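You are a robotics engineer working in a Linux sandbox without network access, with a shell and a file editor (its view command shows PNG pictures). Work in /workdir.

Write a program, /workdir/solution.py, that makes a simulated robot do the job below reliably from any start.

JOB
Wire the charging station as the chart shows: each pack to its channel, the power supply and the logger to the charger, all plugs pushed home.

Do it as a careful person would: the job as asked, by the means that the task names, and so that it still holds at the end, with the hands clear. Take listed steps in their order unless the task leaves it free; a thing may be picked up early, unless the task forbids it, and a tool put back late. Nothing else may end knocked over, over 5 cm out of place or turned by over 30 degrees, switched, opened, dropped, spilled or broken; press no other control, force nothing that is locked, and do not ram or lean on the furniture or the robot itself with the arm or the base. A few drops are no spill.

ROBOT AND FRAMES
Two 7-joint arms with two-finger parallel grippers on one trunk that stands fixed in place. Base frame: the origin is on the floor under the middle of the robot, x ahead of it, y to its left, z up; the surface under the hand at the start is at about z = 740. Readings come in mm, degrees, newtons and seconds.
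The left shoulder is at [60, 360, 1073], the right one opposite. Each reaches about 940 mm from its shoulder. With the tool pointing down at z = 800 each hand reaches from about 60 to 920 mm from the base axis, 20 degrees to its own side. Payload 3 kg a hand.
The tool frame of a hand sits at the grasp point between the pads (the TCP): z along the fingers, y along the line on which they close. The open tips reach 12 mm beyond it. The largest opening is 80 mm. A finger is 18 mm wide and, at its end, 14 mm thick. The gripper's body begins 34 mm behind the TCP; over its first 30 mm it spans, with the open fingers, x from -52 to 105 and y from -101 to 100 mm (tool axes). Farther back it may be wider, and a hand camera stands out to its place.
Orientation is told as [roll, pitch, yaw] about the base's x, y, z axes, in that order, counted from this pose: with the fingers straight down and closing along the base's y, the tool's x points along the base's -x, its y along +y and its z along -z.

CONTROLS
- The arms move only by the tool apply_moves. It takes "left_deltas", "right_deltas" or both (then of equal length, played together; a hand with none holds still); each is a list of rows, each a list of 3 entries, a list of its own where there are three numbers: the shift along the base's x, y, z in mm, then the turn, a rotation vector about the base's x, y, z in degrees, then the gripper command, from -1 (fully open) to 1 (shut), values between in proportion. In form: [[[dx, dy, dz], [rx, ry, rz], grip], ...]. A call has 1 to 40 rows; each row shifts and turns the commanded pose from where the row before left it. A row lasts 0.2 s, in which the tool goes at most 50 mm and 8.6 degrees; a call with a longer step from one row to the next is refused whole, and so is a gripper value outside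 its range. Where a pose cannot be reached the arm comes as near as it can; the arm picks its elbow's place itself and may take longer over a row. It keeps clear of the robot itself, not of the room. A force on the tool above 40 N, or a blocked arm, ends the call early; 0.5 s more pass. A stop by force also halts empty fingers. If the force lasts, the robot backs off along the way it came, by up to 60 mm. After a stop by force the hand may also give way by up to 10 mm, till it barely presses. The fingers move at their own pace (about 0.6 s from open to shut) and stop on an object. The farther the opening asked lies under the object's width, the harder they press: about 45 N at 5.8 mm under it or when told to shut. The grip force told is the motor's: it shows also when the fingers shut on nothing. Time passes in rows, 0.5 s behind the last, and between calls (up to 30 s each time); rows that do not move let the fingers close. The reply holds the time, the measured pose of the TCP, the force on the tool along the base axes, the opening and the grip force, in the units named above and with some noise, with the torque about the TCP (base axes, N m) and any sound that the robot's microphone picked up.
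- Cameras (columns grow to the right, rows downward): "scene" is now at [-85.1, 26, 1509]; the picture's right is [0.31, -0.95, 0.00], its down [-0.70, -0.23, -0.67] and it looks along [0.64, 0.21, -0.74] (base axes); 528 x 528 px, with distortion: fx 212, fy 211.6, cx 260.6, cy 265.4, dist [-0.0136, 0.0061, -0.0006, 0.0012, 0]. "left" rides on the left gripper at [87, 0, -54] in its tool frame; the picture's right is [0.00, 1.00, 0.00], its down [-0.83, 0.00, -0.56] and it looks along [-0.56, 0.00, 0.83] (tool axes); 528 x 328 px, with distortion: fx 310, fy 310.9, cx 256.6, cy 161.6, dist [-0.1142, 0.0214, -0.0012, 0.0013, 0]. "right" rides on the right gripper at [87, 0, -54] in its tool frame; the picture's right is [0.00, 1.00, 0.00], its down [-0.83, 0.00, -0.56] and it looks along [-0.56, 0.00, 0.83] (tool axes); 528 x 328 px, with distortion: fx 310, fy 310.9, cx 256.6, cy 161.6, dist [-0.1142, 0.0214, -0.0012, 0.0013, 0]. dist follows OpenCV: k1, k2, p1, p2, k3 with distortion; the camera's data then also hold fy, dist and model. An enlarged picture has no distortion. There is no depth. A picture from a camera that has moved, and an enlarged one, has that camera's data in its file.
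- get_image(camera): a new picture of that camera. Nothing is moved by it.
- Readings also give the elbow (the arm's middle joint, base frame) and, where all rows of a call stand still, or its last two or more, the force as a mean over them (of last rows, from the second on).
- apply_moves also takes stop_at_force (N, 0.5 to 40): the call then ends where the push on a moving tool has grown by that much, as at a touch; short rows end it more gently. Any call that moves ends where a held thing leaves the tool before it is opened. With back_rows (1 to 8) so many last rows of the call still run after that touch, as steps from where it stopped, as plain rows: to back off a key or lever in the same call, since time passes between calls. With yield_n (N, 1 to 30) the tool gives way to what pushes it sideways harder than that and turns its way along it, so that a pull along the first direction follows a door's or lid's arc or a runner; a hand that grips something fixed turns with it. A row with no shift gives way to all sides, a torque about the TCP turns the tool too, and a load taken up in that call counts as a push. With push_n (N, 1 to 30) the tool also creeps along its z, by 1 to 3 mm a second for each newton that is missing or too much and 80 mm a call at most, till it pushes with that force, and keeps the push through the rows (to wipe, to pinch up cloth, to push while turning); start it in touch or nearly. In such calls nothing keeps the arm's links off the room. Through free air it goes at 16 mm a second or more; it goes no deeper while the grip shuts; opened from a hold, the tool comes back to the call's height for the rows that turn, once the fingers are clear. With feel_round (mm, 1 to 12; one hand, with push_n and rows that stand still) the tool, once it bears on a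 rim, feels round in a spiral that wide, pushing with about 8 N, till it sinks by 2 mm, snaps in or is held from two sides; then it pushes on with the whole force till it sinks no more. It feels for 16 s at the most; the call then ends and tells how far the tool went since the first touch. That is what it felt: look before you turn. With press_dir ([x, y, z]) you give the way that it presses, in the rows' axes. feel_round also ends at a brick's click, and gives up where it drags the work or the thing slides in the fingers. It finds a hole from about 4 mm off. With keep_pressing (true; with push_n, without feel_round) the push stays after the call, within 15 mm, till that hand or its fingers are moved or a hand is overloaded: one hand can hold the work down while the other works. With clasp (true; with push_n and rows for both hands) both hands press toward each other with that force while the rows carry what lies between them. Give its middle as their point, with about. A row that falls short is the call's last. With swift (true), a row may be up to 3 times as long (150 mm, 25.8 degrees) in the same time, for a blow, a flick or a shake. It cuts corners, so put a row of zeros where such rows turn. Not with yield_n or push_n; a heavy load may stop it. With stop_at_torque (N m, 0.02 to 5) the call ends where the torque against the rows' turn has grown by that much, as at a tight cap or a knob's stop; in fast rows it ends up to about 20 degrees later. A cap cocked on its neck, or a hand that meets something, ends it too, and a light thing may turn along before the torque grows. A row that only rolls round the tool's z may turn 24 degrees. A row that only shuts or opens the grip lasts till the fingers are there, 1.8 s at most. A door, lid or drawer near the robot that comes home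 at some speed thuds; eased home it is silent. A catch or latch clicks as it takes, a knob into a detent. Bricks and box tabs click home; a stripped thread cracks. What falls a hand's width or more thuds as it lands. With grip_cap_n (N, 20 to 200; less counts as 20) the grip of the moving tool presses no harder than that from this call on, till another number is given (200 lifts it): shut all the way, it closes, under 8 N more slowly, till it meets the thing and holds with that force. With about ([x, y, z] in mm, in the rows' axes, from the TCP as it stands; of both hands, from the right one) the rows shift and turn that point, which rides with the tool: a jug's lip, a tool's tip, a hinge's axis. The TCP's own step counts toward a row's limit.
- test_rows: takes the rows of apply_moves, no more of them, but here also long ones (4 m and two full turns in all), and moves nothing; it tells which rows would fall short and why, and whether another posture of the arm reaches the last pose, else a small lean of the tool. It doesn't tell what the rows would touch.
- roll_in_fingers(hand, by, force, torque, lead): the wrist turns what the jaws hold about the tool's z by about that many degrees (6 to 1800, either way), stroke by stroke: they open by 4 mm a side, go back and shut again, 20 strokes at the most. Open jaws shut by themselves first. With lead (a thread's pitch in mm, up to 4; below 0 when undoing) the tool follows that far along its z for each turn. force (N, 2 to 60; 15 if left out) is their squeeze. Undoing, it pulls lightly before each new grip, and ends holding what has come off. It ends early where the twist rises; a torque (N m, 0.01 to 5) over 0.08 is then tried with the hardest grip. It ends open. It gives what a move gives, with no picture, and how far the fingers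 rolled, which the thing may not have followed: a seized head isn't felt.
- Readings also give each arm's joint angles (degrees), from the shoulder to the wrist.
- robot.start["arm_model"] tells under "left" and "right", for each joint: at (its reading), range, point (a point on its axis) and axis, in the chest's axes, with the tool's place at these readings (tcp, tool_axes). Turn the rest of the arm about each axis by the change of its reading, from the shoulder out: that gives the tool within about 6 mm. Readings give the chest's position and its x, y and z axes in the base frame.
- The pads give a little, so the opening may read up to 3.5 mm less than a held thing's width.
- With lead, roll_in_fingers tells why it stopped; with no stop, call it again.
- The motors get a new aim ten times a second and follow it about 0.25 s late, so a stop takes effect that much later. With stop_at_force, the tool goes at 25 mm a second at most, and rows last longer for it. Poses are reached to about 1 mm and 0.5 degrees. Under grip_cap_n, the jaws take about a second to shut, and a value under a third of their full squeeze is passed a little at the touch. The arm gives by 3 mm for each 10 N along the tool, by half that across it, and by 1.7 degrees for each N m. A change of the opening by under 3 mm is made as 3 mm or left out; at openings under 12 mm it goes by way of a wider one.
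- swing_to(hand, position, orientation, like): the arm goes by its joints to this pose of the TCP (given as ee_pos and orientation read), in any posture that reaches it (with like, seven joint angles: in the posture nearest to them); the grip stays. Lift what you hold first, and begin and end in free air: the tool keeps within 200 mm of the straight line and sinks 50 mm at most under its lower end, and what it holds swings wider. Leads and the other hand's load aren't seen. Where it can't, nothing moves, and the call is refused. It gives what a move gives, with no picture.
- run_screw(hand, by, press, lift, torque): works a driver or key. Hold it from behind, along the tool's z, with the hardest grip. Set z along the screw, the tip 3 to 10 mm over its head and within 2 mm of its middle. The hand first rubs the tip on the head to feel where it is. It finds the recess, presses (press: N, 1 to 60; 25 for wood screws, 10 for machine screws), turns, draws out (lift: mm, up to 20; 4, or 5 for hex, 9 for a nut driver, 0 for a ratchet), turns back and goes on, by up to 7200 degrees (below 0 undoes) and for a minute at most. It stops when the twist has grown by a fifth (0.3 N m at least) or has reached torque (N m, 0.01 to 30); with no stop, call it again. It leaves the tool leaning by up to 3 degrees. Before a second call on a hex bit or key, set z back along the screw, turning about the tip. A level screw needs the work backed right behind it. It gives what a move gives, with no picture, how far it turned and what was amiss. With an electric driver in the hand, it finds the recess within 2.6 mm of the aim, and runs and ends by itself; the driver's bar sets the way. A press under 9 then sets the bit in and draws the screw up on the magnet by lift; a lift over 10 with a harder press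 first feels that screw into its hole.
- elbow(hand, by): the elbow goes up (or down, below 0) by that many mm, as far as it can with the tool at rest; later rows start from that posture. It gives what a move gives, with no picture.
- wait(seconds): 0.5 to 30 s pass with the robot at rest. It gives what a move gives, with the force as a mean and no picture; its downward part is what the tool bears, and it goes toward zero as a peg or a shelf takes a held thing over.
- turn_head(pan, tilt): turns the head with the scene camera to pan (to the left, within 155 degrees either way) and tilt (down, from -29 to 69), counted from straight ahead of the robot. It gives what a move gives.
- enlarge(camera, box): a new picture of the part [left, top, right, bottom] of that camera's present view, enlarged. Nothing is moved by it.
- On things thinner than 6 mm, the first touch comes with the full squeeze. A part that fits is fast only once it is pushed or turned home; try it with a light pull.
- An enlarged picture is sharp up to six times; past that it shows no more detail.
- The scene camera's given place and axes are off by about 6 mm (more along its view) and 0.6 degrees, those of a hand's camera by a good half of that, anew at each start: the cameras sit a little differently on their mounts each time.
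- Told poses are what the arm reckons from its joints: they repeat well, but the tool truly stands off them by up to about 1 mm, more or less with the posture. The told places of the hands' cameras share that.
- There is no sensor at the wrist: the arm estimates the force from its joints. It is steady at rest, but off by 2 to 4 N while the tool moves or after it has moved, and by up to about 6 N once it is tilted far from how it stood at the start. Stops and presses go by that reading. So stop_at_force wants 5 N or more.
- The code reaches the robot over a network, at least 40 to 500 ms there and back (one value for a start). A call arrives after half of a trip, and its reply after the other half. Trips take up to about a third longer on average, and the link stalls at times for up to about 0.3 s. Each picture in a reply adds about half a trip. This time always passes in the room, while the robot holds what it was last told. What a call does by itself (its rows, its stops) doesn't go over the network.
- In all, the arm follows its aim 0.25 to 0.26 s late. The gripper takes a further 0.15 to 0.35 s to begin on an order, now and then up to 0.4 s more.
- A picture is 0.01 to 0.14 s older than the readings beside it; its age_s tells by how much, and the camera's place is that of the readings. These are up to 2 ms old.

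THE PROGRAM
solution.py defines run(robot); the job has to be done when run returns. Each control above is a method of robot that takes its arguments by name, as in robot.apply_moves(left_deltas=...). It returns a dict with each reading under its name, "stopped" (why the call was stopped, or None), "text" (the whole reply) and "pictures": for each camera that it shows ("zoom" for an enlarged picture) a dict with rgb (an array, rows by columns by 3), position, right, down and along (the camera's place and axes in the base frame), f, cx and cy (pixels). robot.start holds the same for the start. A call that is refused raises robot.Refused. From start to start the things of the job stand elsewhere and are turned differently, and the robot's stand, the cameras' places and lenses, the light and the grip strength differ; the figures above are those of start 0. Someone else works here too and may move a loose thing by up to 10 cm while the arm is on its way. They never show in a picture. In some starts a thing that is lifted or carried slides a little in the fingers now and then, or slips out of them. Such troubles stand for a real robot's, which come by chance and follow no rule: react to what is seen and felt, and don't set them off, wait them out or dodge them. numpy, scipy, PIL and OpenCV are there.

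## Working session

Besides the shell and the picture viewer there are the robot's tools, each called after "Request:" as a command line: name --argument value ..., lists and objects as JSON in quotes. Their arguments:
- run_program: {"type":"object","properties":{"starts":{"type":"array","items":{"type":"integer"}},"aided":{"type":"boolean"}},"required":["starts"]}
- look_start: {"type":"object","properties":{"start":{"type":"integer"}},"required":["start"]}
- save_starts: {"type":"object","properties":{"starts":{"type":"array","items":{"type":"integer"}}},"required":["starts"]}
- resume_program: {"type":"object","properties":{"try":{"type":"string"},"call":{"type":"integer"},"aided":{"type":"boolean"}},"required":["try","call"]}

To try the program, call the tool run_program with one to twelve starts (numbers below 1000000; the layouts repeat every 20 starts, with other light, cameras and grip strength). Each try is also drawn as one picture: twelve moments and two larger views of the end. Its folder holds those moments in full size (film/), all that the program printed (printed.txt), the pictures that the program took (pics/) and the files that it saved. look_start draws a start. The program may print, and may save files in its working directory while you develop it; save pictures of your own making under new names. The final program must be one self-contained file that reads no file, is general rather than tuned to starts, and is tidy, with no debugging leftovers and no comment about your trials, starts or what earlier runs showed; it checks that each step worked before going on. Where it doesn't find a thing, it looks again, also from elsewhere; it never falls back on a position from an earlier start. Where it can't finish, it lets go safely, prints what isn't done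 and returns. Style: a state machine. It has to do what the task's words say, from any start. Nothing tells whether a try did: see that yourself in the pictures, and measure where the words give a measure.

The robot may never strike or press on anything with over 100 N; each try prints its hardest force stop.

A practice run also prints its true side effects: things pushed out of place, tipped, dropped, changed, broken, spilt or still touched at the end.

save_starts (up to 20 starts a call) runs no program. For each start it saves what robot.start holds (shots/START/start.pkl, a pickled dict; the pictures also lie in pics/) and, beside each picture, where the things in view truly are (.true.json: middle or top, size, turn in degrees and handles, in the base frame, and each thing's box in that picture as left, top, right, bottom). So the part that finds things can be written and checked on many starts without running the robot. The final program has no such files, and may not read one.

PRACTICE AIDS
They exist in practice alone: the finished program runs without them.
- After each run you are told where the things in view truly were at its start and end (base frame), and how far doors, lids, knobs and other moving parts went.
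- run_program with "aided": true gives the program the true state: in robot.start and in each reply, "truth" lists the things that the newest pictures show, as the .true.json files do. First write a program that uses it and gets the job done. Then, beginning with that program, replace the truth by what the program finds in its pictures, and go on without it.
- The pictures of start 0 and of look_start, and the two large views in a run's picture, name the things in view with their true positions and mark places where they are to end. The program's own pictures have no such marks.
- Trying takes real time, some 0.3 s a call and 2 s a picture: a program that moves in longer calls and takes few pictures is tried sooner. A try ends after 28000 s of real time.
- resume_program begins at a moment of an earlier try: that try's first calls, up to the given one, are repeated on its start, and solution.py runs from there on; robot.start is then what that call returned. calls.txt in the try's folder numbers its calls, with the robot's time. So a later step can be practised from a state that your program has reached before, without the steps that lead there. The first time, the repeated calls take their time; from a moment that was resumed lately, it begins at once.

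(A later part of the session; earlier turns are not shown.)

```bash
cd /workdir && ls && wc -l src/* && cat src/a_geometry.py src/b_station.py
```

```text
ba0.py
ba1.py
build.sh
dev.py
dump.py
exp_head.py
footer.py
geo.py
m1.py
m2.py
old
pics
replay.py
runs
shots
show.py
solution.py
src
start0
t1.py
t10.py
t2.py
t3.py
t4.py
t5.py
t6.py
t7.py
t8.py
t9.py
tmp
tools_m.py
x_relay.py
  189 src/a_geometry.py
  128 src/b_station.py
  277 src/c_leads.py
  194 src/d_model.py
  309 src/e_plan.py
  117 src/f_robot.py
  398 src/g_job.py
 1612 total
"""Wire the charging station as its chart shows.

All planning is done in the station's frame: the origin lies on the table under
the middle of the row of sockets, x runs into the sockets, y to the left, z up.
Lengths are in mm, angles in degrees.
"""
import copy
import enum
import functools
import itertools

import cv2
import numpy as np
from scipy import ndimage
from scipy.optimize import least_squares
from scipy.spatial.transform import Rotation

# --------------------------------------------------------------------------
# Shapes of the equipment
# --------------------------------------------------------------------------
TABLE_Z = 740.0
SOCKET_Z = 32.0
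SOCKET_Y = np.array([295, 225, 165, 100, 60, 20, -20, -60, -100, -165, -225, -295.0])
SOCKET_KIND = ['black', 'yellow', 'yellow', 'black', 'yellow', 'yellow',
               'yellow', 'yellow', 'white', 'yellow', 'yellow', 'white']
SOCKET_NAMES = ['the power supply', 'the outer left pack', 'the inner left pack', 'DC IN', 'channel 1', 'channel 2',
                'channel 3', 'channel 4', 'LOG', 'the inner right pack', 'the outer right pack', 'the logger']
SUPPLY, DC_IN, LOG, LOGGER = 0, 3, 8, 11
PACKS = (1, 2, 9, 10)
CHANNELS = (4, 5, 6, 7)
PACK_HUES = {'orange': 22, 'green': 125, 'blue': 215, 'purple': 272}
HOLE = {'yellow': (15.0, 7.9), 'white': (13.4, 5.7), 'black': (6.6, 6.6)}
# Blocks of the station: front x, middle y, half width, top z.
STATION_BLOCKS = ([(-6, 0, 331, 8), (0, 0, 124, 76)]
                  + [(0, SOCKET_Y[k], 22, 55) for k in PACKS]
                  + [(0, SOCKET_Y[k], 27, 64) for k in (SUPPLY, LOGGER)])
TABLE_FRONT, TABLE_LEFT = -335.0, 398.0
# Along a plug from its middle: rear of the body, shoulder, tip; then its width.
PLUG_SIZE = {'yellow': (-17.0, 9.0, 17.0, 17.0), 'white': (-17.5, 8.5, 17.5, 17.0), 'black': (-18.0, 8.0, 18.0, 12.0)}
LEAST_OUTLINE = {'yellow': 25, 'white': 15, 'black': 5}
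PLUG_HEIGHT, RELIEF = 12.0, 7.0
CORD_COLOUR = {'yellow': 'red', 'white': 'white', 'black': 'black'}
CORD_RADIUS, CORD_LENGTH = 2.0, 403.0
CHART_CORNERS = ((180, 330, 100), (180, -330, 330))

# A hand's frame sits at its grasp point: x ahead, y along the closing line, z up the fingers.
PAD_CORNER = (-9.0, 9.1, -9.45)
FINGER_TIP, FINGER = 12.0, 14.0    # reach beyond the grasp point, thickness
SHOULDER = {'left': np.array([60, 360, 1073.0]), 'right': np.array([60, -360, 1073.0])}
PARKING = {'left': (460, 570, 1030), 'right': (440, -420, 1030)}
TILT = 15.0
CARRY_Z, HOVER_Z = 62.0, 76.0
MOST_TRIES = 14


# --------------------------------------------------------------------------
# Geometry
# --------------------------------------------------------------------------
def turn(yaw=0.0, pitch=0.0, roll=0.0):
    """Rotation by roll about x, then pitch about y, then yaw about z."""
    a, b, c = np.radians([yaw, pitch, roll])
    ca, sa, cb, sb, cc, sc = np.cos(a), np.sin(a), np.cos(b), np.sin(b), np.cos(c), np.sin(c)
    return np.array([[ca * cb, ca * sb * sc - sa * cc, ca * sb * cc + sa * sc],
                     [sa * cb, sa * sb * sc + ca * cc, sa * sb * cc - ca * sc],
                     [-sb, cb * sc, cb * cc]])


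def wrap(angle):
    return (angle + 180) % 360 - 180


def norm(v):
    return np.linalg.norm(v, axis=-1)


def grid(*axes):
    return np.array(list(itertools.product(*axes)), float)


def ramp(x, zero, one):
    return np.clip((x - zero) / (one - zero), 0, 1)


class Pose:
    """Place and axes of one frame in another."""

    def __init__(self, pos, axes):
        self.pos, self.axes = np.array(pos, float), axes

    def __call__(self, points):
        return np.asarray(points, float) @ self.axes.T + self.pos

    def __matmul__(self, other):
        return Pose(self(other.pos), self.axes @ other.axes)

    def inverse(self):
        return Pose(-self.pos @ self.axes, self.axes.T)

    def shifted(self, shift):
        return Pose(self.pos + shift, self.axes)

    @property
    def yaw(self):
        return np.degrees(np.arctan2(self.axes[1, 0], self.axes[0, 0]))

    @property
    def pitch(self):
        return -np.degrees(np.arcsin(np.clip(self.axes[2, 0], -1, 1)))


def small_pose(x):
    return Pose(x[:3], Rotation.from_rotvec(np.radians(x[3:6])).as_matrix())


def level_pose(x):
    return Pose(x[:3], turn(x[3]))


def socket_place(k):
    return np.array([0.0, SOCKET_Y[k], SOCKET_Z])


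def seated_pose(k):
    return Pose(socket_place(k) - [PLUG_SIZE[SOCKET_KIND[k]][1], 0, 0], np.eye(3))


def sample(image, uv):
    """Values of an image at pixel places; 0 outside it."""
    uv = np.asarray(uv)
    return ndimage.map_coordinates(image, [uv[..., 1], uv[..., 0]], order=1, cval=0.0)


class View:
    """A picture with the pose and lens of its camera."""

    def __init__(self, picture):
        self.rgb = picture['rgb']
        u, _, vt = np.linalg.svd(np.array([picture[k] for k in ('right', 'down', 'along')], float).T)
        self.camera = Pose(picture['position'], u @ vt)
        self.f = np.array([picture['f'], picture.get('fy', picture['f'])], float)
        self.centre = np.array([picture['cx'], picture['cy']], float)
        self.dist = picture.get('dist', [0.0] * 5)

    def seen_from(self, frame, mount=None):
        """The same view told in another frame, with a correction of the camera's mount."""
        view = copy.copy(self)
        view.camera = frame.inverse() @ (self.camera @ mount if mount else self.camera)
        return view

    def project(self, points):
        c = (np.asarray(points, float) - self.camera.pos) @ self.camera.axes
        depth = np.maximum(c[..., 2], 1e-3)
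        x, y = np.clip(c[..., 0] / depth, -3, 3), np.clip(c[..., 1] / depth, -3, 3)
        k1, k2, p1, p2, k3 = self.dist
        r = x * x + y * y
        gain = 1 + r * (k1 + r * (k2 + r * k3))
        return self.centre + self.f * np.stack([x * gain + 2 * p1 * x * y + p2 * (r + 2 * x * x),
                                                y * gain + p1 * (r + 2 * y * y) + 2 * p2 * x * y], -1)

    def margin(self, points):
        """Pixels from the picture's border, below 0 outside it."""
        uv = self.project(points)
        return np.minimum(uv, np.array(self.rgb.shape[1::-1]) - 1 - uv).min(-1)

    def colours(self, points):
        uv = self.project(points).astype(np.float32)
        return cv2.remap(self.rgb, uv[..., 0], uv[..., 1], cv2.INTER_CUBIC).astype(np.float32)

    def box(self, points):
        uv = self.project(points)
        size = self.rgb.shape[1::-1]
        return [int(x) for x in (*np.clip(uv.min(0), 0, size), *np.clip(uv.max(0) + 1, 0, size))]

    def box_round(self, point, radius):
        half = radius * self.f[0] / ((point - self.camera.pos) @ self.camera.axes[:, 2])
        uv, size = self.project(point), self.rgb.shape[1::-1]
        return [int(x) for x in (*np.clip(uv - half, 0, size), *np.clip(uv + half, 0, size))]


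def plane_points(origin, across, down, across_range, down_range, step):
    a, b = np.meshgrid(np.arange(*across_range, step), np.arange(*down_range, step))
    return np.asarray(origin, float) + a[..., None] * np.array(across) + b[..., None] * np.array(down)


def sub_pixel(profile, i):
    a, b, c = profile[i - 1:i + 2]
    return i + 0.5 * (a - c) / min(a - 2 * b + c, -1e-9)


# --------------------------------------------------------------------------
# Seeing the station and its chart
# --------------------------------------------------------------------------
def pack_colours(rgb):
    """How much each pixel has of each pack colour."""
    hsv = cv2.cvtColor((np.asarray(rgb, np.float32) + 4) / 259, cv2.COLOR_RGB2HSV)
    strong = ramp(hsv[..., 1], 0.3, 0.55)
    return [strong * ramp(abs(wrap(hsv[..., 0] - hue)), *((19, 11) if name == 'orange' else (36, 22)))
            for name, hue in PACK_HUES.items()]


def pack_scores(view, places):
    """Match of each pack's front with each colour, for station places (x, y, yaw)."""
    face = grid([0], [-16, 0, 16], [-14, 13])
    spots = np.vstack([face, grid([0], [-15, 15], [0]), grid([0], [-4, 0, 4], [0]), grid([-8], [-14, 0, 14], [-31])])
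    weights = np.r_[[1 / 8] * 8, [-0.4 / 3] * 6]
    local = spots + np.array([socket_place(k) for k in PACKS])[:, None]
    cos, sin = (f(np.radians(places[:, 2]))[:, None, None] for f in (np.cos, np.sin))
    uv = view.project(np.stack([places[:, 0, None, None] + cos * local[..., 0] - sin * local[..., 1],
                                places[:, 1, None, None] + sin * local[..., 0] + cos * local[..., 1],
                                TABLE_Z + local[..., 2] + 0 * cos], -1))
    return np.stack([sample(colour, uv) @ weights for colour in pack_colours(view.rgb)], -1)


def search_station(view, places, steps):
    """Best of the given station places, refined; with the score of each pack and colour."""
    for step in (*steps, None):
        scores = np.concatenate([pack_scores(view, part) for part in np.array_split(places, len(places) // 8000 + 1)])
        total = np.max([scores[:, range(4), order].sum(1) for order in itertools.permutations(range(4))], 0)
        best = total.argmax()
        if step is None:
            x, y, yaw = places[best]
            return level_pose([x, y, TABLE_Z, yaw]), scores[best]
        places = places[best] + grid(*[np.arange(-4, 5)] * 3) * step


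def find_socket(view, k, reach):
    """Pixel place of a socket's middle, sought within reach of where it should be."""
    width, height = HOLE[SOCKET_KIND[k]]
    place = socket_place(k)
    blur = max(0.35, 0.9 * norm(place - view.camera.pos) / view.f[0])
    step = blur / 2.5
    half = np.array([width, height]) / 2 + 0.3 + 3 * blur
    n = (half / step).astype(int)
    a, b = np.meshgrid(*(np.arange(-m, m + 1) * step for m in n))
    outside = np.hypot(a, b) - width / 2 if width == height else np.maximum(abs(a) - width / 2, abs(b) - height / 2)
    rim, hole = (np.exp(-((outside - at) / blur) ** 2) for at in (blur - 0.05, -blur - 0.35))
    points = plane_points(place, [0, 1, 0], [0, 0, 1], *((-h - reach, h + reach) for h in half), step)
    if view.margin(points[::len(points) - 1, ::points.shape[1] - 1]).min() < 0:
        return None
    match = cv2.matchTemplate(np.log(view.colours(points).max(2) + 8) + np.log(view.colours(points).min(2) + 8),
                              (rim / rim.sum() - hole / hole.sum()).astype(np.float32), cv2.TM_CCORR)
    j, i = np.unravel_index(match.argmax(), match.shape)
    if match[j, i] < 0.7 or not (0 < i < match.shape[1] - 1 and 0 < j < match.shape[0] - 1):
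        return None
    return view.project(points[n[1], n[0]] + step * np.array([0, sub_pixel(match[j], i), sub_pixel(match[:, i], j)]))


def find_pad(view, side, opening):
    """The rear outer corner of a finger's pad: its point in the hand's frame and its pixel, or None."""
    corner = np.array([PAD_CORNER[0], side * (opening / 2 + PAD_CORNER[1]), PAD_CORNER[2]])
    points = plane_points(corner, [0, side, 0], [0, 0, -1], (-14, 11), (-17, 10), 0.1)
    grey = cv2.GaussianBlur(np.maximum(view.colours(points), 0).mean(2), (0, 0), 2)
    pattern = np.zeros((100, 70), np.float32)
    pattern[:80, :50], pattern[:80, 50:], pattern[80:, :50] = -1 / 4000, 0.5 / 1600, 0.5 / 1000
    match = cv2.matchTemplate(np.log(grey + 5), pattern, cv2.TM_CCORR)
    j, i = np.add(np.unravel_index(match.argmax(), match.shape), (80, 50))
    edges = (np.diff(grey[j - 80:j - 20, i - 15:i + 15].mean(0)), np.diff(grey[j - 15:j + 15, i - 50:i - 10].mean(1)))
    if match.max() < 0.8 or any(edge.argmax() in (0, len(edge) - 1) for edge in edges):
        return None
    across, down = (0.1 * (sub_pixel(edge, edge.argmax()) - 14.5) for edge in edges)
    return corner, view.project(points[j, i] + [0, side * across, -down])


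def fit_station(views, frame, spread, pads=(), reaches=(8, 3)):
    """Fit the station's frame and the camera's mount to the sockets (and finger pads) in view.

    spread: how far the mount may be off (mm, degrees). pads: (view, hand pose, point, pixel).
    Returns the frame, the mount and the sightings (view, socket, pixel) that agree with them.
    """
    def misses(x, sightings):
        station, mount = level_pose(x[6:]), small_pose(x)
        marks = [(view.seen_from(station, mount), socket_place(k), uv) for view, k, uv in sightings]
        marks += [(view.seen_from(hand, mount), point, uv) for view, hand, point, uv in pads]
        return np.array([(view.project(point) - uv) * norm(point - view.camera.pos) / view.f
                         for view, point, uv in marks]).reshape(-1, 2)

    def residuals(x, sightings):
        return np.r_[misses(x, sightings).ravel() / noise, x[:3] / spread[0], x[3:6] / spread[1], (x[8] - TABLE_Z) / 3]

    noise = 0.07 * spread[0]
    x = np.r_[np.zeros(6), frame.pos, frame.yaw]
    for reach in reaches:
        sightings = [(view, k, find_socket(view.seen_from(level_pose(x[6:]), small_pose(x)), k, reach))
                     for view in views for k in range(len(SOCKET_Y))]
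        sightings = [s for s in sightings if s[2] is not None]
        x = least_squares(residuals, x, loss='soft_l1', args=(sightings,)).x
        x = least_squares(residuals, x, loss='cauchy', args=(sightings,)).x
    agree = [s for s, miss in zip(sightings, norm(misses(x, sightings))) if miss < 5 * noise]
    return level_pose(x[6:]), small_pose(x), agree


def read_chart(view):
    """Pack colours in the order of the channels that their drawn wires run to, or None."""
    (x, left, low), (_, right, high) = CHART_CORNERS
    rgb = view.colours(plane_points([x, left, high], [0, -1, 0], [0, 0, -1], (0, left - right), (0, high - low), 1.0))
    rgb = np.maximum(rgb, 0)
    paper = np.median(rgb[rgb.min(2) > np.percentile(rgb.min(2), 75)], 0)
    rgb = np.minimum(rgb / paper, 1.3) * 190
    legs = {}
    for name, colour in zip(PACK_HUES, pack_colours(rgb)):
        mask = ((colour > 0.2) & (rgb.max(2) - rgb.min(2) > 35)).astype(np.uint8)
        parts, count = ndimage.label(cv2.dilate(mask, np.ones((7, 11), np.uint8)))
        if count == 0:
            return None
        drawing = (parts == 1 + np.argmax(ndimage.sum(mask, parts, range(1, count + 1)))) & (mask > 0)
        heights = drawing.sum(0)
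        columns = np.nonzero(heights > 14)[0]
        if len(columns) < 10:
            return None
        far = columns[abs(columns - np.median(columns)) > 35]
        if len(far) == 0 or np.ptp(far) > 14:
            return None
        legs[name] = np.median(far)
    gaps = np.diff(sorted(legs.values()))
    return sorted(legs, key=legs.get) if gaps.min() > 0.6 * gaps.max() else None
```

```bash
cd /workdir && cat src/c_leads.py src/d_model.py
```

```text
# --------------------------------------------------------------------------
# Seeing plugs and cords
# --------------------------------------------------------------------------
STRIDE = 4.0


def distance_to(mask):
    return cv2.distanceTransform((~mask).astype(np.uint8), cv2.DIST_L2, 5)


def colour_classes(rgb, on_wood, blur):
    """Share of each lead colour in each pixel, judged against the wood around it."""
    rgb = np.maximum(cv2.GaussianBlur(np.asarray(rgb, np.float32), (0, 0), 0.5), 0) + 3
    r, g, b = np.moveaxis(rgb, -1, 0)
    redness, yellowness = 1 - g / r, 1 - b / g
    wood = on_wood & (yellowness > 0.13) & (yellowness < 0.5) & (redness > 0) & (redness < 0.27) & (r > 35)
    typical = np.median(rgb[wood], 0) if wood.sum() > 50 else np.array([130.0, 110.0, 75.0])
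    wood = (wood & (b / r < 1.12 * typical[2] / typical[0])).astype(np.float32)
    local = ((cv2.GaussianBlur(rgb * wood[..., None], (0, 0), blur) + 0.01 * typical)
             / (cv2.GaussianBlur(wood, (0, 0), blur) + 0.01)[..., None])
    light = r / local[..., 0]
    black = ramp(light, 0.55, 0.25)
    yellow = ramp(yellowness - 1 + typical[2] / typical[1], 0.12, 0.36) * ramp(redness, 0.55, 0.42) * ramp(light, 0.3, 0.45)
    red = ramp(redness, 0.28, 0.55) * ramp(yellowness, 0.7, 0.5) * ramp(light, 0.15, 0.3)
    white = ramp(b / r * local[..., 0] / local[..., 2], 1.06, 1.28) * ramp(light, 0.45, 0.7)
    return {'yellow': yellow, 'red': red, 'white': white, 'black': black * (1 - red)}


def bar_surface(rear, front, width, height, squareness, spacing):
    """Middles and outward area vectors of patches that cover a rounded bar along x."""
    half = np.array([front - rear, width, height]) / 2
    middles, areas = [], []
    for axis, side in itertools.product(range(3), (-1, 1)):
        ticks = [[side] if k == axis else np.linspace(-1, 1, max(2, round(2 * half[k] / spacing)) + 1) for k in range(3)]
        p = np.stack(np.meshgrid(*ticks, indexing='ij'), -1).squeeze(axis)
        section = (abs(p[..., 1]) ** squareness + abs(p[..., 2]) ** squareness) ** (1 / squareness)
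        p = half * p / ((abs(p[..., 0]) ** 20 + section ** 20) ** (1 / 20))[..., None]
        middle = (p[1:, 1:] + p[:-1, :-1] + p[1:, :-1] + p[:-1, 1:]).reshape(-1, 3) / 4
        area = np.cross(p[1:, 1:] - p[:-1, :-1], p[1:, :-1] - p[:-1, 1:]).reshape(-1, 3) / 2
        middles.append(middle + [(rear + front) / 2, 0, 0])
        areas.append(area * np.sign((area * middle).sum(1))[:, None])
    return np.vstack(middles), np.vstack(areas)


def plug_parts(kind, spacing):
    """Surfaces of a plug as (colour, weight, middles, areas); the body comes first."""
    rear, shoulder, tip, width = PLUG_SIZE[kind]
    parts = [(kind, 1.0, (rear, shoulder, width, PLUG_HEIGHT, 2 if kind == 'black' else 14)),
             ('black', 1.0, (rear - RELIEF, rear, 7, 7, 2)),
             (CORD_COLOUR[kind], 1.5, (rear - RELIEF - 12, rear - RELIEF, 4, 4, 2))]
    if kind == 'yellow':
        parts.append((kind, 0.6, (shoulder, tip, 14, 7, 14)))
    return [(colour, weight, *bar_surface(*bar, spacing)) for colour, weight, bar in parts]


def cover(view, field, middles, areas, places, axes):
    """Sum of a field over the outline of a surface, for many poses; and the outline's area."""
    points = middles @ axes.transpose(0, 2, 1) + places[:, None]
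    sight = view.camera.pos - points
    distance = norm(sight)
    facing = np.maximum((areas @ axes.transpose(0, 2, 1) * sight).sum(-1), 0) / distance
    facing *= (norm(view.camera.pos - places.mean(0)) / distance) ** 2
    return (sample(field, view.project(points)) * facing).sum(1), facing.sum(1)


def climb(score, start, steps, rounds):
    """Maximise a function of many parameter rows at once, by ever finer patterns."""
    best, steps = np.array(start, float), np.array(steps, float)
    pattern = grid(*[(0, -1, 1)] * len(best))
    for _ in range(rounds):
        for _ in range(8):
            values = score(best + pattern * steps)
            if values.argmax() == 0:
                break
            best = best + pattern[values.argmax()] * steps
        steps /= 2
    return best, values.max()


class TableMap:
    """The table top as seen from one place, laid out flat and sorted into colours."""

    def __init__(self, views, x_range, y_range, step):
        self.camera, self.step = views[0].camera, step
        self.corner = np.array([x_range[1], y_range[1], CORD_RADIUS])
        points = plane_points(self.corner, [0, -1, 0], [-1, 0, 0], (0, np.ptp(y_range)), (0, np.ptp(x_range)), step)
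        margins = np.array([view.margin(points) for view in views])
        self.rgb = np.choose(margins.argmax(0)[..., None], [view.colours(points) for view in views])
        x, y = points[..., 0], points[..., 1]
        seen = margins.max(0) > 1
        station = (x > -7.5) & (abs(y) < 345)
        table = seen & ~station & (x > TABLE_FRONT) & (y < TABLE_LEFT)
        self.classes = colour_classes(self.rgb, table, 10 / step)
        foreign = np.where(table, sum(self.classes.values()) + (self.rgb[..., 1] > self.rgb[..., 0] + 15) > 0.3, ~station)
        foreign |= distance_to(foreign) * step < 1.5
        self.bulky = table & (distance_to((distance_to(~foreign) * step > 21) & ~station) * step < 28) & foreign
        table &= ~self.bulky
        seen &= ~(self.bulky & (y < 0) & (x > TABLE_FRONT + 30))
        for colour, where in (('yellow', seen & (x < 2)), ('red', seen & (x < 12)), ('white', table), ('black', table)):
            self.classes[colour] = self.classes[colour] * where
        self.bare = table * np.clip(1 - sum(self.classes.values()), 0, 1)

    def project(self, points):
        sight = np.asarray(points, float) - self.camera.pos
        flat = self.camera.pos[:2] + sight[..., :2] * ((CORD_RADIUS - self.camera.pos[2]) / sight[..., 2])[..., None]
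        return (self.corner[:2] - flat)[..., ::-1] / self.step

    def place(self, uv, z):
        """The point at height z that shows at a pixel."""
        flat = self.corner[:2] - np.asarray(uv, float)[..., ::-1] * self.step
        share = (self.camera.pos[2] - np.asarray(z, float)) / (self.camera.pos[2] - CORD_RADIUS)
        xy = self.camera.pos[:2] + (flat - self.camera.pos[:2]) * share[..., None]
        return np.concatenate([xy, np.broadcast_to(z, xy.shape[:-1])[..., None]], -1)

    def outline(self, points, grow=0.0):
        mask = np.zeros(self.bare.shape, np.uint8)
        cv2.fillConvexPoly(mask, cv2.convexHull(np.round(self.project(points)).astype(np.int32)), 1)
        size = 2 * int(grow / self.step) + 1
        return cv2.dilate(mask, np.ones((size, size), np.uint8)) > 0

    def fields(self, kind, spacing, taken=None):
        """Evidence for and against each part of a plug of this kind, pixel by pixel."""
        fields = {}
        for colour in {kind, 'black', CORD_COLOUR[kind]}:
            others = sum(share for name, share in self.classes.items() if name != colour)
            field = self.classes[colour] - self.bare - 0.25 * others
            if taken is not None:
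                field = np.where(taken, -0.5, field)
            fields[colour] = cv2.GaussianBlur(field.astype(np.float32), (0, 0), 0.45 * spacing / self.step)
        return fields

    def fit_plug(self, kind, fields, spacing, starts):
        """Best pose of a plug lying flat, from rows of (x, y, heading); with the share that shows."""
        parts = plug_parts(kind, spacing)

        def covers(rows, chosen):
            places = np.c_[rows[:, :2], np.full(len(rows), PLUG_HEIGHT / 2)]
            axes = np.array([turn(heading) for heading in rows[:, 2]])
            return [(weight, *cover(self, fields[colour], middles, areas, places, axes))
                    for colour, weight, middles, areas in chosen]

        def score(rows):
            return sum(weight * total for weight, total, _ in covers(rows, parts))

        values = score(starts)
        first = starts[values.argmax()]
        other = abs(wrap(starts[:, 2] - first[2])) > 50
        seeds = [first] + ([starts[other][values[other].argmax()]] if other.any() else [])
        best, _ = max((climb(score, seed, (2, 2, 8), 4) for seed in seeds), key=lambda result: result[1])
        sums = covers(best[None], parts)
        quality = sum(w * total[0] for w, total, _ in sums) / sum(w * area[0] for w, _, area in sums)
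        return level_pose([best[0], best[1], PLUG_HEIGHT / 2, wrap(best[2])]), quality

    def find_plugs(self, kind, known):
        """All loose plugs of a kind as (pose, quality), the clearest first.

        Where a plug is known to have lain, a part of it showing is enough.
        """
        taken = np.zeros(self.bare.shape, bool)
        found = []
        for _ in range(14):
            blobs = cv2.GaussianBlur((self.classes[kind] * ~taken).astype(np.float32), (0, 0), 6 / self.step)
            if blobs.max() < 0.42:
                break
            x, y, _ = self.place(np.unravel_index(blobs.argmax(), blobs.shape)[::-1], PLUG_HEIGHT / 2)
            starts = np.array([(*((x, y, 0) + turn(heading) @ (along, across, 0))[:2], heading)
                               for heading, along, across in grid(range(0, 360, 20), (-2, 4, 10), (-3, 0, 3))])
            pose, quality = self.fit_plug(kind, self.fields(kind, 3.0, taken), 3.0, starts)
            if quality > 0.3:
                found.append((pose, quality))
                taken |= self.outline(pose(plug_corners(kind)))
            else:
                taken |= self.outline(grid((x - 4, x + 4), (y - 4, y + 4), [PLUG_HEIGHT / 2]))
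        for old in known:
            if all(norm(pose.pos - old.pos) > 13 for pose, _ in found):
                starts = [*old.pos[:2], old.yaw] + grid(*[range(-9, 10, 3)] * 2, (-15, 0, 15))
                pose, quality = self.fit_plug(kind, self.fields(kind, 3.0), 3.0, starts)
                if quality > 0.15 and all(norm(other.pos - pose.pos) > 13 for other, _ in found):
                    found.append((pose, quality))
        return sorted(found, key=lambda plug: -plug[1])

    def refit_plug(self, kind, old):
        """The pose of a plug that lies about where it was thought to, or None."""
        starts = [*old.pos[:2], old.yaw] + grid(*[range(-9, 10, 3)] * 2, (-15, 0, 15))
        pose, quality = self.fit_plug(kind, self.fields(kind, 2.0), 2.0, starts)
        return pose if quality > 0.3 and norm(pose.pos - old.pos) < 9 and abs(wrap(pose.yaw - old.yaw)) < 20 else None

    def centre_on_cord(self, kind, pose):
        """The sideways shift that brings a hand's pose over the nearest cord of this kind, or None."""
        across = np.arange(-7, 7.1, 0.5)
        flat = Pose([*pose.pos[:2], CORD_RADIUS + 0.5], turn(pose.yaw))
        share = sample(self.classes[CORD_COLOUR[kind]], self.project(flat(grid(range(-4, 5), across, [0]))))
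        profile = ndimage.gaussian_filter1d(share.reshape(9, -1).mean(0), 3)
        best = np.argmax(profile - 0.04 * abs(across))
        return across[best] * flat.axes[:, 1] if profile[best] > 0.35 else None

    def follow_cord(self, kind, poses):
        """Follow the cord from the first of these plugs.

        Returns the pixel path of its first stretch, and (cost, pixel path) of a cord to each other plug.
        """
        own = cv2.GaussianBlur(self.classes[CORD_COLOUR[kind]].astype(np.float32), (0, 0), 1.0 / self.step)
        toll = (1 - ramp(own, 0.1, 0.85)) * (0.45 + 1.3 * self.bare)
        tails = np.array([pose([[PLUG_SIZE[kind][0] - RELIEF - back, 0, 0] for back in (2, 8)]) for pose in poses])
        droop = tails[:, 0, 2] - PLUG_HEIGHT / 2
        tails = self.project(tails)
        outward = np.arctan2(*(tails[:, 1] - tails[:, 0]).T[::-1])
        bends = np.radians([-32, -20, -12, -6, -2.5, 0, 2.5, 6, 12, 20, 32])
        starts = grid((-2, 0, 2), (-2, 0, 2), (-0.25, 0, 0.25))
        uv, angle, cost = tails[0, 0] + starts[:, :2] / self.step, outward[0] + starts[:, 2], 0.1 * norm(starts)
        history, best = [(uv, None)], [(np.inf, 0, 0)] * len(poses)
        for n in range(1, int((CORD_LENGTH + droop[0] + droop.max() + 50) / STRIDE)):
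            parent = np.repeat(np.arange(len(cost)), len(bends))
            bend = np.tile(bends, len(cost))
            angle = angle[parent] + bend
            uv = uv[parent] + STRIDE / self.step * np.c_[np.cos(angle), np.sin(angle)]
            cost = cost[parent] + 0.45 + sample(toll - 0.45, uv) + 9 * bend ** 2
            order = np.argsort(cost)
            cells = np.round(np.c_[uv[order] * self.step / 2.5, angle[order] / 0.2]).astype(np.int64)
            keep = order[np.sort(np.unique(cells @ [1 << 40, 1 << 20, 1], return_index=True)[1])[:600]]
            uv, angle, cost = uv[keep], angle[keep], cost[keep]
            history.append((uv, parent[keep]))
            for k in range(1, len(poses)):
                excess = (n + 1) * STRIDE - CORD_LENGTH - droop[0] - droop[k]
                total = (cost + (excess / (18 + 0.25 * (droop[0] + droop[k]))) ** 2
                         + 0.35 * self.step * norm(uv - tails[k, 0]) + 3 * (1 + np.cos(angle - outward[k])))
                best[k] = min(best[k], (total.min(), n, total.argmin()))

        def path(n, i):
            points = []
            for places, parents in history[n::-1]:
                points.append(places[i])
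                i = None if parents is None else parents[i]
            return np.array(points[::-1])

        return path(45, 0)[:36], [(total, path(n, i)) for total, n, i in best[1:]]


def plug_corners(kind):
    rear, shoulder, tip, width = PLUG_SIZE[kind]
    return np.vstack([grid((rear, shoulder), (-width / 2, width / 2), (-PLUG_HEIGHT / 2, PLUG_HEIGHT / 2)),
                      grid([tip], (1.5 - width / 2, width / 2 - 1.5), (-3, 3))])


def gauge_plug(view, kind, expected):
    """Pose in the hand's frame of the plug between the fingers, and how clearly its outline shows."""
    rgb = np.maximum(cv2.GaussianBlur(view.rgb.astype(np.float32), (0, 0), 1.0), 0) + 3
    r, g, b = np.moveaxis(rgb, -1, 0)
    if kind == 'yellow':
        share = ramp(1 - b / g, 0.27, 0.42) * ramp(g / r, 0.45, 0.58) * ramp(g / r, 1.15, 1.0)
        share *= ramp(g / np.percentile(g[share >= min(share.max(), 0.9)], 70), 0.35, 0.6)
    elif kind == 'white':
        share = ramp(b / r, 0.66, 0.82) * ramp(g / np.percentile(g, 80), 0.3, 0.5)
    else:
        share = ramp(np.log(r / np.percentile(r, 85)), -0.7, -1.5)
    scale = view.f[0] / norm(view.camera.pos - expected.pos)
    best = np.array([*expected.pos, expected.pitch])
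    prior = best.copy()
    for blur, steps in ((1.3, (1.5, 0.5, 1, 4)), (0.5, (0.6, 0.3, 0.4, 1.5))):
        parts = plug_parts(kind, 1.5 * blur)[:2]
        field = -2.5 * blur * scale ** 2 * ndimage.gaussian_laplace(share, blur * scale)

        def edge_length(rows):
            axes = np.array([turn(0, pitch) for pitch in rows[:, 3]])
            return sum(cover(view, field, middles, areas, rows[:, :3], axes)[0] * (1 if colour == kind else -1)
                       for colour, _, middles, areas in parts)

        def score(rows):
            return edge_length(rows) - (((rows - prior) / (4, 1, 4, 10)) ** 2).sum(1)

        if blur > 1:
            starts = prior + grid(range(-6, 7, 3), [0], range(-8, 9, 2), range(-24, 25, 6))
            best = starts[score(starts).argmax()]
        best, _ = climb(score, best, steps, 3)
    return Pose(best[:3], turn(0, best[3])), edge_length(best[None])[0]


# --------------------------------------------------------------------------
# What lies on the table
# --------------------------------------------------------------------------
class Plug:
    """One end of a lead."""

    def __init__(self, kind):
        self.kind = kind
        self.mate = None
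        self.pose = None        # where it was last seen or left
        self.seen = False
        self.handled = False    # its lead was moved since the last survey
        self.socket = None      # the socket that it sits in
        self.goal = None        # the socket that it is meant for
        self.firm = False       # it has snapped in and is not suspected of having come out
        self.pressed = False    # no lead was moved since it was last pushed home
        self.cord = None        # points along its cord, from this end on
        self.whole = False      # the cord could be followed to the mate
        self.doubt = 0.0        # how little of its cord shows where it should begin
        self.under = {}         # for each other plug, how sure it is that its cord lies over this one's
        self.beneath = set()    # plugs whose cords run over this plug
        self.tries = []         # grasps that were tried on it

    @property
    def tail(self):
        return self.pose([PLUG_SIZE[self.kind][0] - RELIEF, 0, 0])


class Way(enum.Enum):
    """Ways to take a plug."""
    PLUG_IN = 'by its body, to plug it in'
    SHIFT = 'by its body, to lay it down in a better place'
    PULL = 'by its cord, to draw it into the open'
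    PRESS = 'by its body, to press it home again'


def match_plugs(table, plugs):
    """Tell which of the plugs in view is which, by their cords and by where they last were."""
    kind = plugs[0].kind
    loose = [plug for plug in plugs if plug.socket is None]
    found = table.find_plugs(kind, [plug.pose for plug in loose if plug.pose])[:min(len(loose) + 2, 9)] if loose else []
    seated = [plug for plug in plugs if plug.socket is not None]
    poses = [pose for pose, _ in found] + [plug.pose for plug in seated]
    absent = len(poses)
    link = np.full((absent + 1, absent + 1), 40.0)
    stretches, paths = [], {}
    for i, pose in enumerate(poses):
        others = [j for j in range(absent) if j != i]
        stretch, results = table.follow_cord(kind, [pose] + [poses[j] for j in others])
        stretches.append(stretch)
        for j, (cost, path) in zip(others, results):
            paths[i, j] = cost, path
    for i, j in itertools.combinations(range(absent), 2):
        cost, path = paths[i, j]
        if paths[j, i][0] < cost:
            cost, path = paths[j, i][0], paths[j, i][1][::-1]
        paths[i, j], paths[j, i] = (cost, path), (cost, path[::-1])
        link[i, j] = link[j, i] = min(cost, 40) + 0.01 * norm(poses[i].pos - poses[j].pos)

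    def surprise(plug, pose):
        if plug.pose is None:
            return 0.0
        moved = norm(pose.pos - plug.pose.pos)
        return np.interp(moved, (0, 5, 40, 150, 600), (0, 0.5, 8, 12, 20)) * (0.4 if plug.handled else 1)

    choices = list(range(len(found))) + [absent] * max(len(loose) - len(found), 0)
    orders = np.array(list(itertools.permutations(choices, len(loose))), int)
    index = {plug: orders[:, n] for n, plug in enumerate(loose)}
    index.update({plug: np.full(len(orders), len(found) + n) for n, plug in enumerate(seated)})
    total = sum(link[index[plug], index[plug.mate]] for plug in plugs) / 2
    for plug in loose:
        costs = [surprise(plug, pose) + 40 * (1 - quality) for pose, quality in found]
        total = total + np.array(costs + [40.0] * (len(seated) + 1))[index[plug]]
    chosen = {plug: rows[total.argmin()] for plug, rows in index.items()}
    for plug, i in chosen.items():
        plug.seen = i != absent
        cost, path = paths.get((i, chosen[plug.mate]), (np.inf, None))
        plug.whole = cost < 38
        plug.cord = path if plug.whole else stretches[i] if plug.seen else None
        if plug.seen:
            plug.pose, plug.handled = poses[i], False
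            plug.doubt = 1 - sample(table.classes[CORD_COLOUR[kind]], stretches[i][2:12]).mean() + 0.2 * (not plug.whole)


def sort_layers(table, plugs):
    """Where two cords cross, tell from the colour there which of them lies on top."""
    for plug in plugs:
        plug.under = {}
        for other in plugs:
            if other in (plug, plug.mate) or plug.cord is None or other.cord is None:
                continue
            runs, count = ndimage.label(norm(plug.cord[:, None] - other.cord).min(1) * table.step < 2.9)
            shown = [sample(table.classes[CORD_COLOUR[end.kind]], plug.cord) for end in (other, plug)]
            if count:
                plug.under[other] = ramp(max(ndimage.maximum(shown[0] - shown[1], runs, range(1, count + 1))), -0.3, 0.3)


def hanging_height(end, along):
    """Height of a cord at some distance from the plug at this pose."""
    span = 35 if end.pos[2] < SOCKET_Z / 2 else 230
    return CORD_RADIUS + (end.pos[2] - CORD_RADIUS) * np.cos(np.pi / 2 * ramp(along, 0, span)) ** 2


def raise_cords(table, plugs):
    """Turn the cords' pixel paths into points, lifted where they leave a plug or climb over one."""
    lying = [plug for plug in plugs if plug.seen and plug.socket is None]
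    for plug in plugs:
        plug.beneath = set()
    for plug in plugs:
        if plug.cord is None:
            continue
        path = plug.cord
        along = STRIDE * np.arange(len(path))
        z = np.maximum(hanging_height(plug.pose, along), hanging_height(plug.mate.pose, along[::-1]) if plug.whole else 0)
        shows = sample(table.classes[CORD_COLOUR[plug.kind]], path) > 0.5
        for under in lying:
            rear, shoulder, _, width = PLUG_SIZE[under.kind]
            x, y, _ = under.pose.inverse()(table.place(path, np.maximum(z, PLUG_HEIGHT + CORD_RADIUS))).T
            over = shows & (x > rear) & (x < shoulder + 3) & (abs(y) < width / 2)
            if over.sum() >= 2:
                under.beneath.add(plug)
                gap = abs(along[:, None] - along[over]).min(1)
                z = np.maximum(z, CORD_RADIUS + PLUG_HEIGHT * np.cos(np.pi / 2 * ramp(gap, 0, 55)) ** 2)
        plug.cord = table.place(path, z)


class Obstacles:
    """What is on the table around one plug: solid things as heights on a grid of 1 mm, cords as points."""
    CORNER = np.array([-400, -540])

    def __init__(self, table, plugs, around):
        self.z = np.zeros((560, 1080), np.float32)
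        rows = [np.zeros((0, 5))]
        for plug in plugs:
            if plug.cord is not None:
                along = STRIDE * np.arange(len(plug.cord))
                ends = [(plug, along), (plug.mate, along[::-1])][:1 + plug.whole]
                rows.append(np.c_[plug.cord, np.min([arc + 999 * (end.socket is None) for end, arc in ends], 0),
                                  np.min([arc + 999 * (end is not around) for end, arc in ends], 0)])
            if plug.seen and plug is not around:
                rear = PLUG_SIZE[plug.kind][0]
                self.add_solid(plug.pose(plug_corners(plug.kind)), plug.pose.pos[2] + PLUG_HEIGHT / 2)
                self.add_solid(plug.pose(grid((rear, rear - RELIEF), (-3, 3), [0])), plug.pose.pos[2] + 3.5)
        rows = np.vstack(rows)
        self.cords = rows[:, :3]
        self.play = rows[:, 3]      # length of cord to the nearest plug that sits in a socket
        self.own = rows[:, 4]       # length of cord to the plug itself
        for front, middle, half, top in STATION_BLOCKS:
            self.add_solid(grid((front, 150), (middle - half, middle + half), [0]), top)
        places = table.place(np.argwhere(table.bulky)[:, ::-1], 10.0)
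        cells = self.cells(places[places[:, 1] < 0])
        self.z[cells] = np.maximum(self.z[cells], 30)
        self.tight, self.loose = (cv2.dilate(self.z, cv2.getStructuringElement(cv2.MORPH_ELLIPSE, (n, n))) for n in (3, 9))
        taken = self.z > 0
        taken[self.cells(self.cords[self.own > 140])] = True
        self.room = distance_to(taken)

    def cells(self, points):
        index = np.round(points[..., :2] - self.CORNER).astype(int)
        return np.clip(index[..., 0], 0, len(self.z) - 1), np.clip(index[..., 1], 0, self.z.shape[1] - 1)

    def add_solid(self, corners, top):
        mask = np.zeros(self.z.shape, np.uint8)
        cv2.fillConvexPoly(mask, cv2.convexHull(np.stack(self.cells(corners)[::-1], -1).astype(np.int32)), 1)
        np.maximum(self.z, mask * np.float32(top), out=self.z)

    def clearance(self, pose, opening):
        """How far a hand must be raised to clear the solid things, and how narrowly it then passes them."""
        tips, rest = (pose(points) for points in hand_underside(opening))
        at_tips, at_rest = self.cells(tips), self.cells(rest)
        rise = max(0, (self.tight[at_tips] + 0.3 - tips[:, 2]).max(), (self.tight[at_rest] + 2 - rest[:, 2]).max())
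        graze = (max(0, (self.loose[at_tips] - tips[:, 2]).max() - rise)
                 + max(0, (self.loose[at_rest] + 4 - rest[:, 2]).max() - rise))
        return rise, min(graze, 14.0)

    def cords_beside(self, pose, chosen):
        """Sideways offset, height and play of the chosen cord points that lie abreast of the fingers."""
        x, y, z = ((self.cords - pose([0, 0, -FINGER_TIP]) * [1, 1, 0]) @ turn(pose.yaw)).T
        near = chosen & (x < 11.5) & (x > z * np.tan(np.radians(pose.pitch)) - 11.5) & (abs(y) < 60)
        return y[near], z[near], self.play[near]


@functools.lru_cache(None)
def hand_underside(opening):
    """Points of the fingertips with the gap between them, and of the rest of the hand."""
    inner = opening / 2
    tips = grid(np.linspace(-9, 9, 7), np.linspace(0, inner + FINGER, 11), [-FINGER_TIP])
    rest = np.vstack([grid((-10, -5, 0, 5, 10), [inner + y], [z]) for y, z in ((14, 5), (17, 9), (20, 13), (23, 18), (26, 22))]
                     + [grid([-9], inner + np.array([0, 7, 14]), (0, 12, 24)),
                        grid((-22, 22), np.linspace(0, 101, 14), [34]), grid((-31, 31), np.linspace(0, 101, 14), [50]),
                        grid((30, 52), (0, 16), [46]), grid((-105, -97, -80), (0, 8, 16), [48])])
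    return [np.vstack([points, points * [1, -1, 1]]) for points in (tips, rest)]
```

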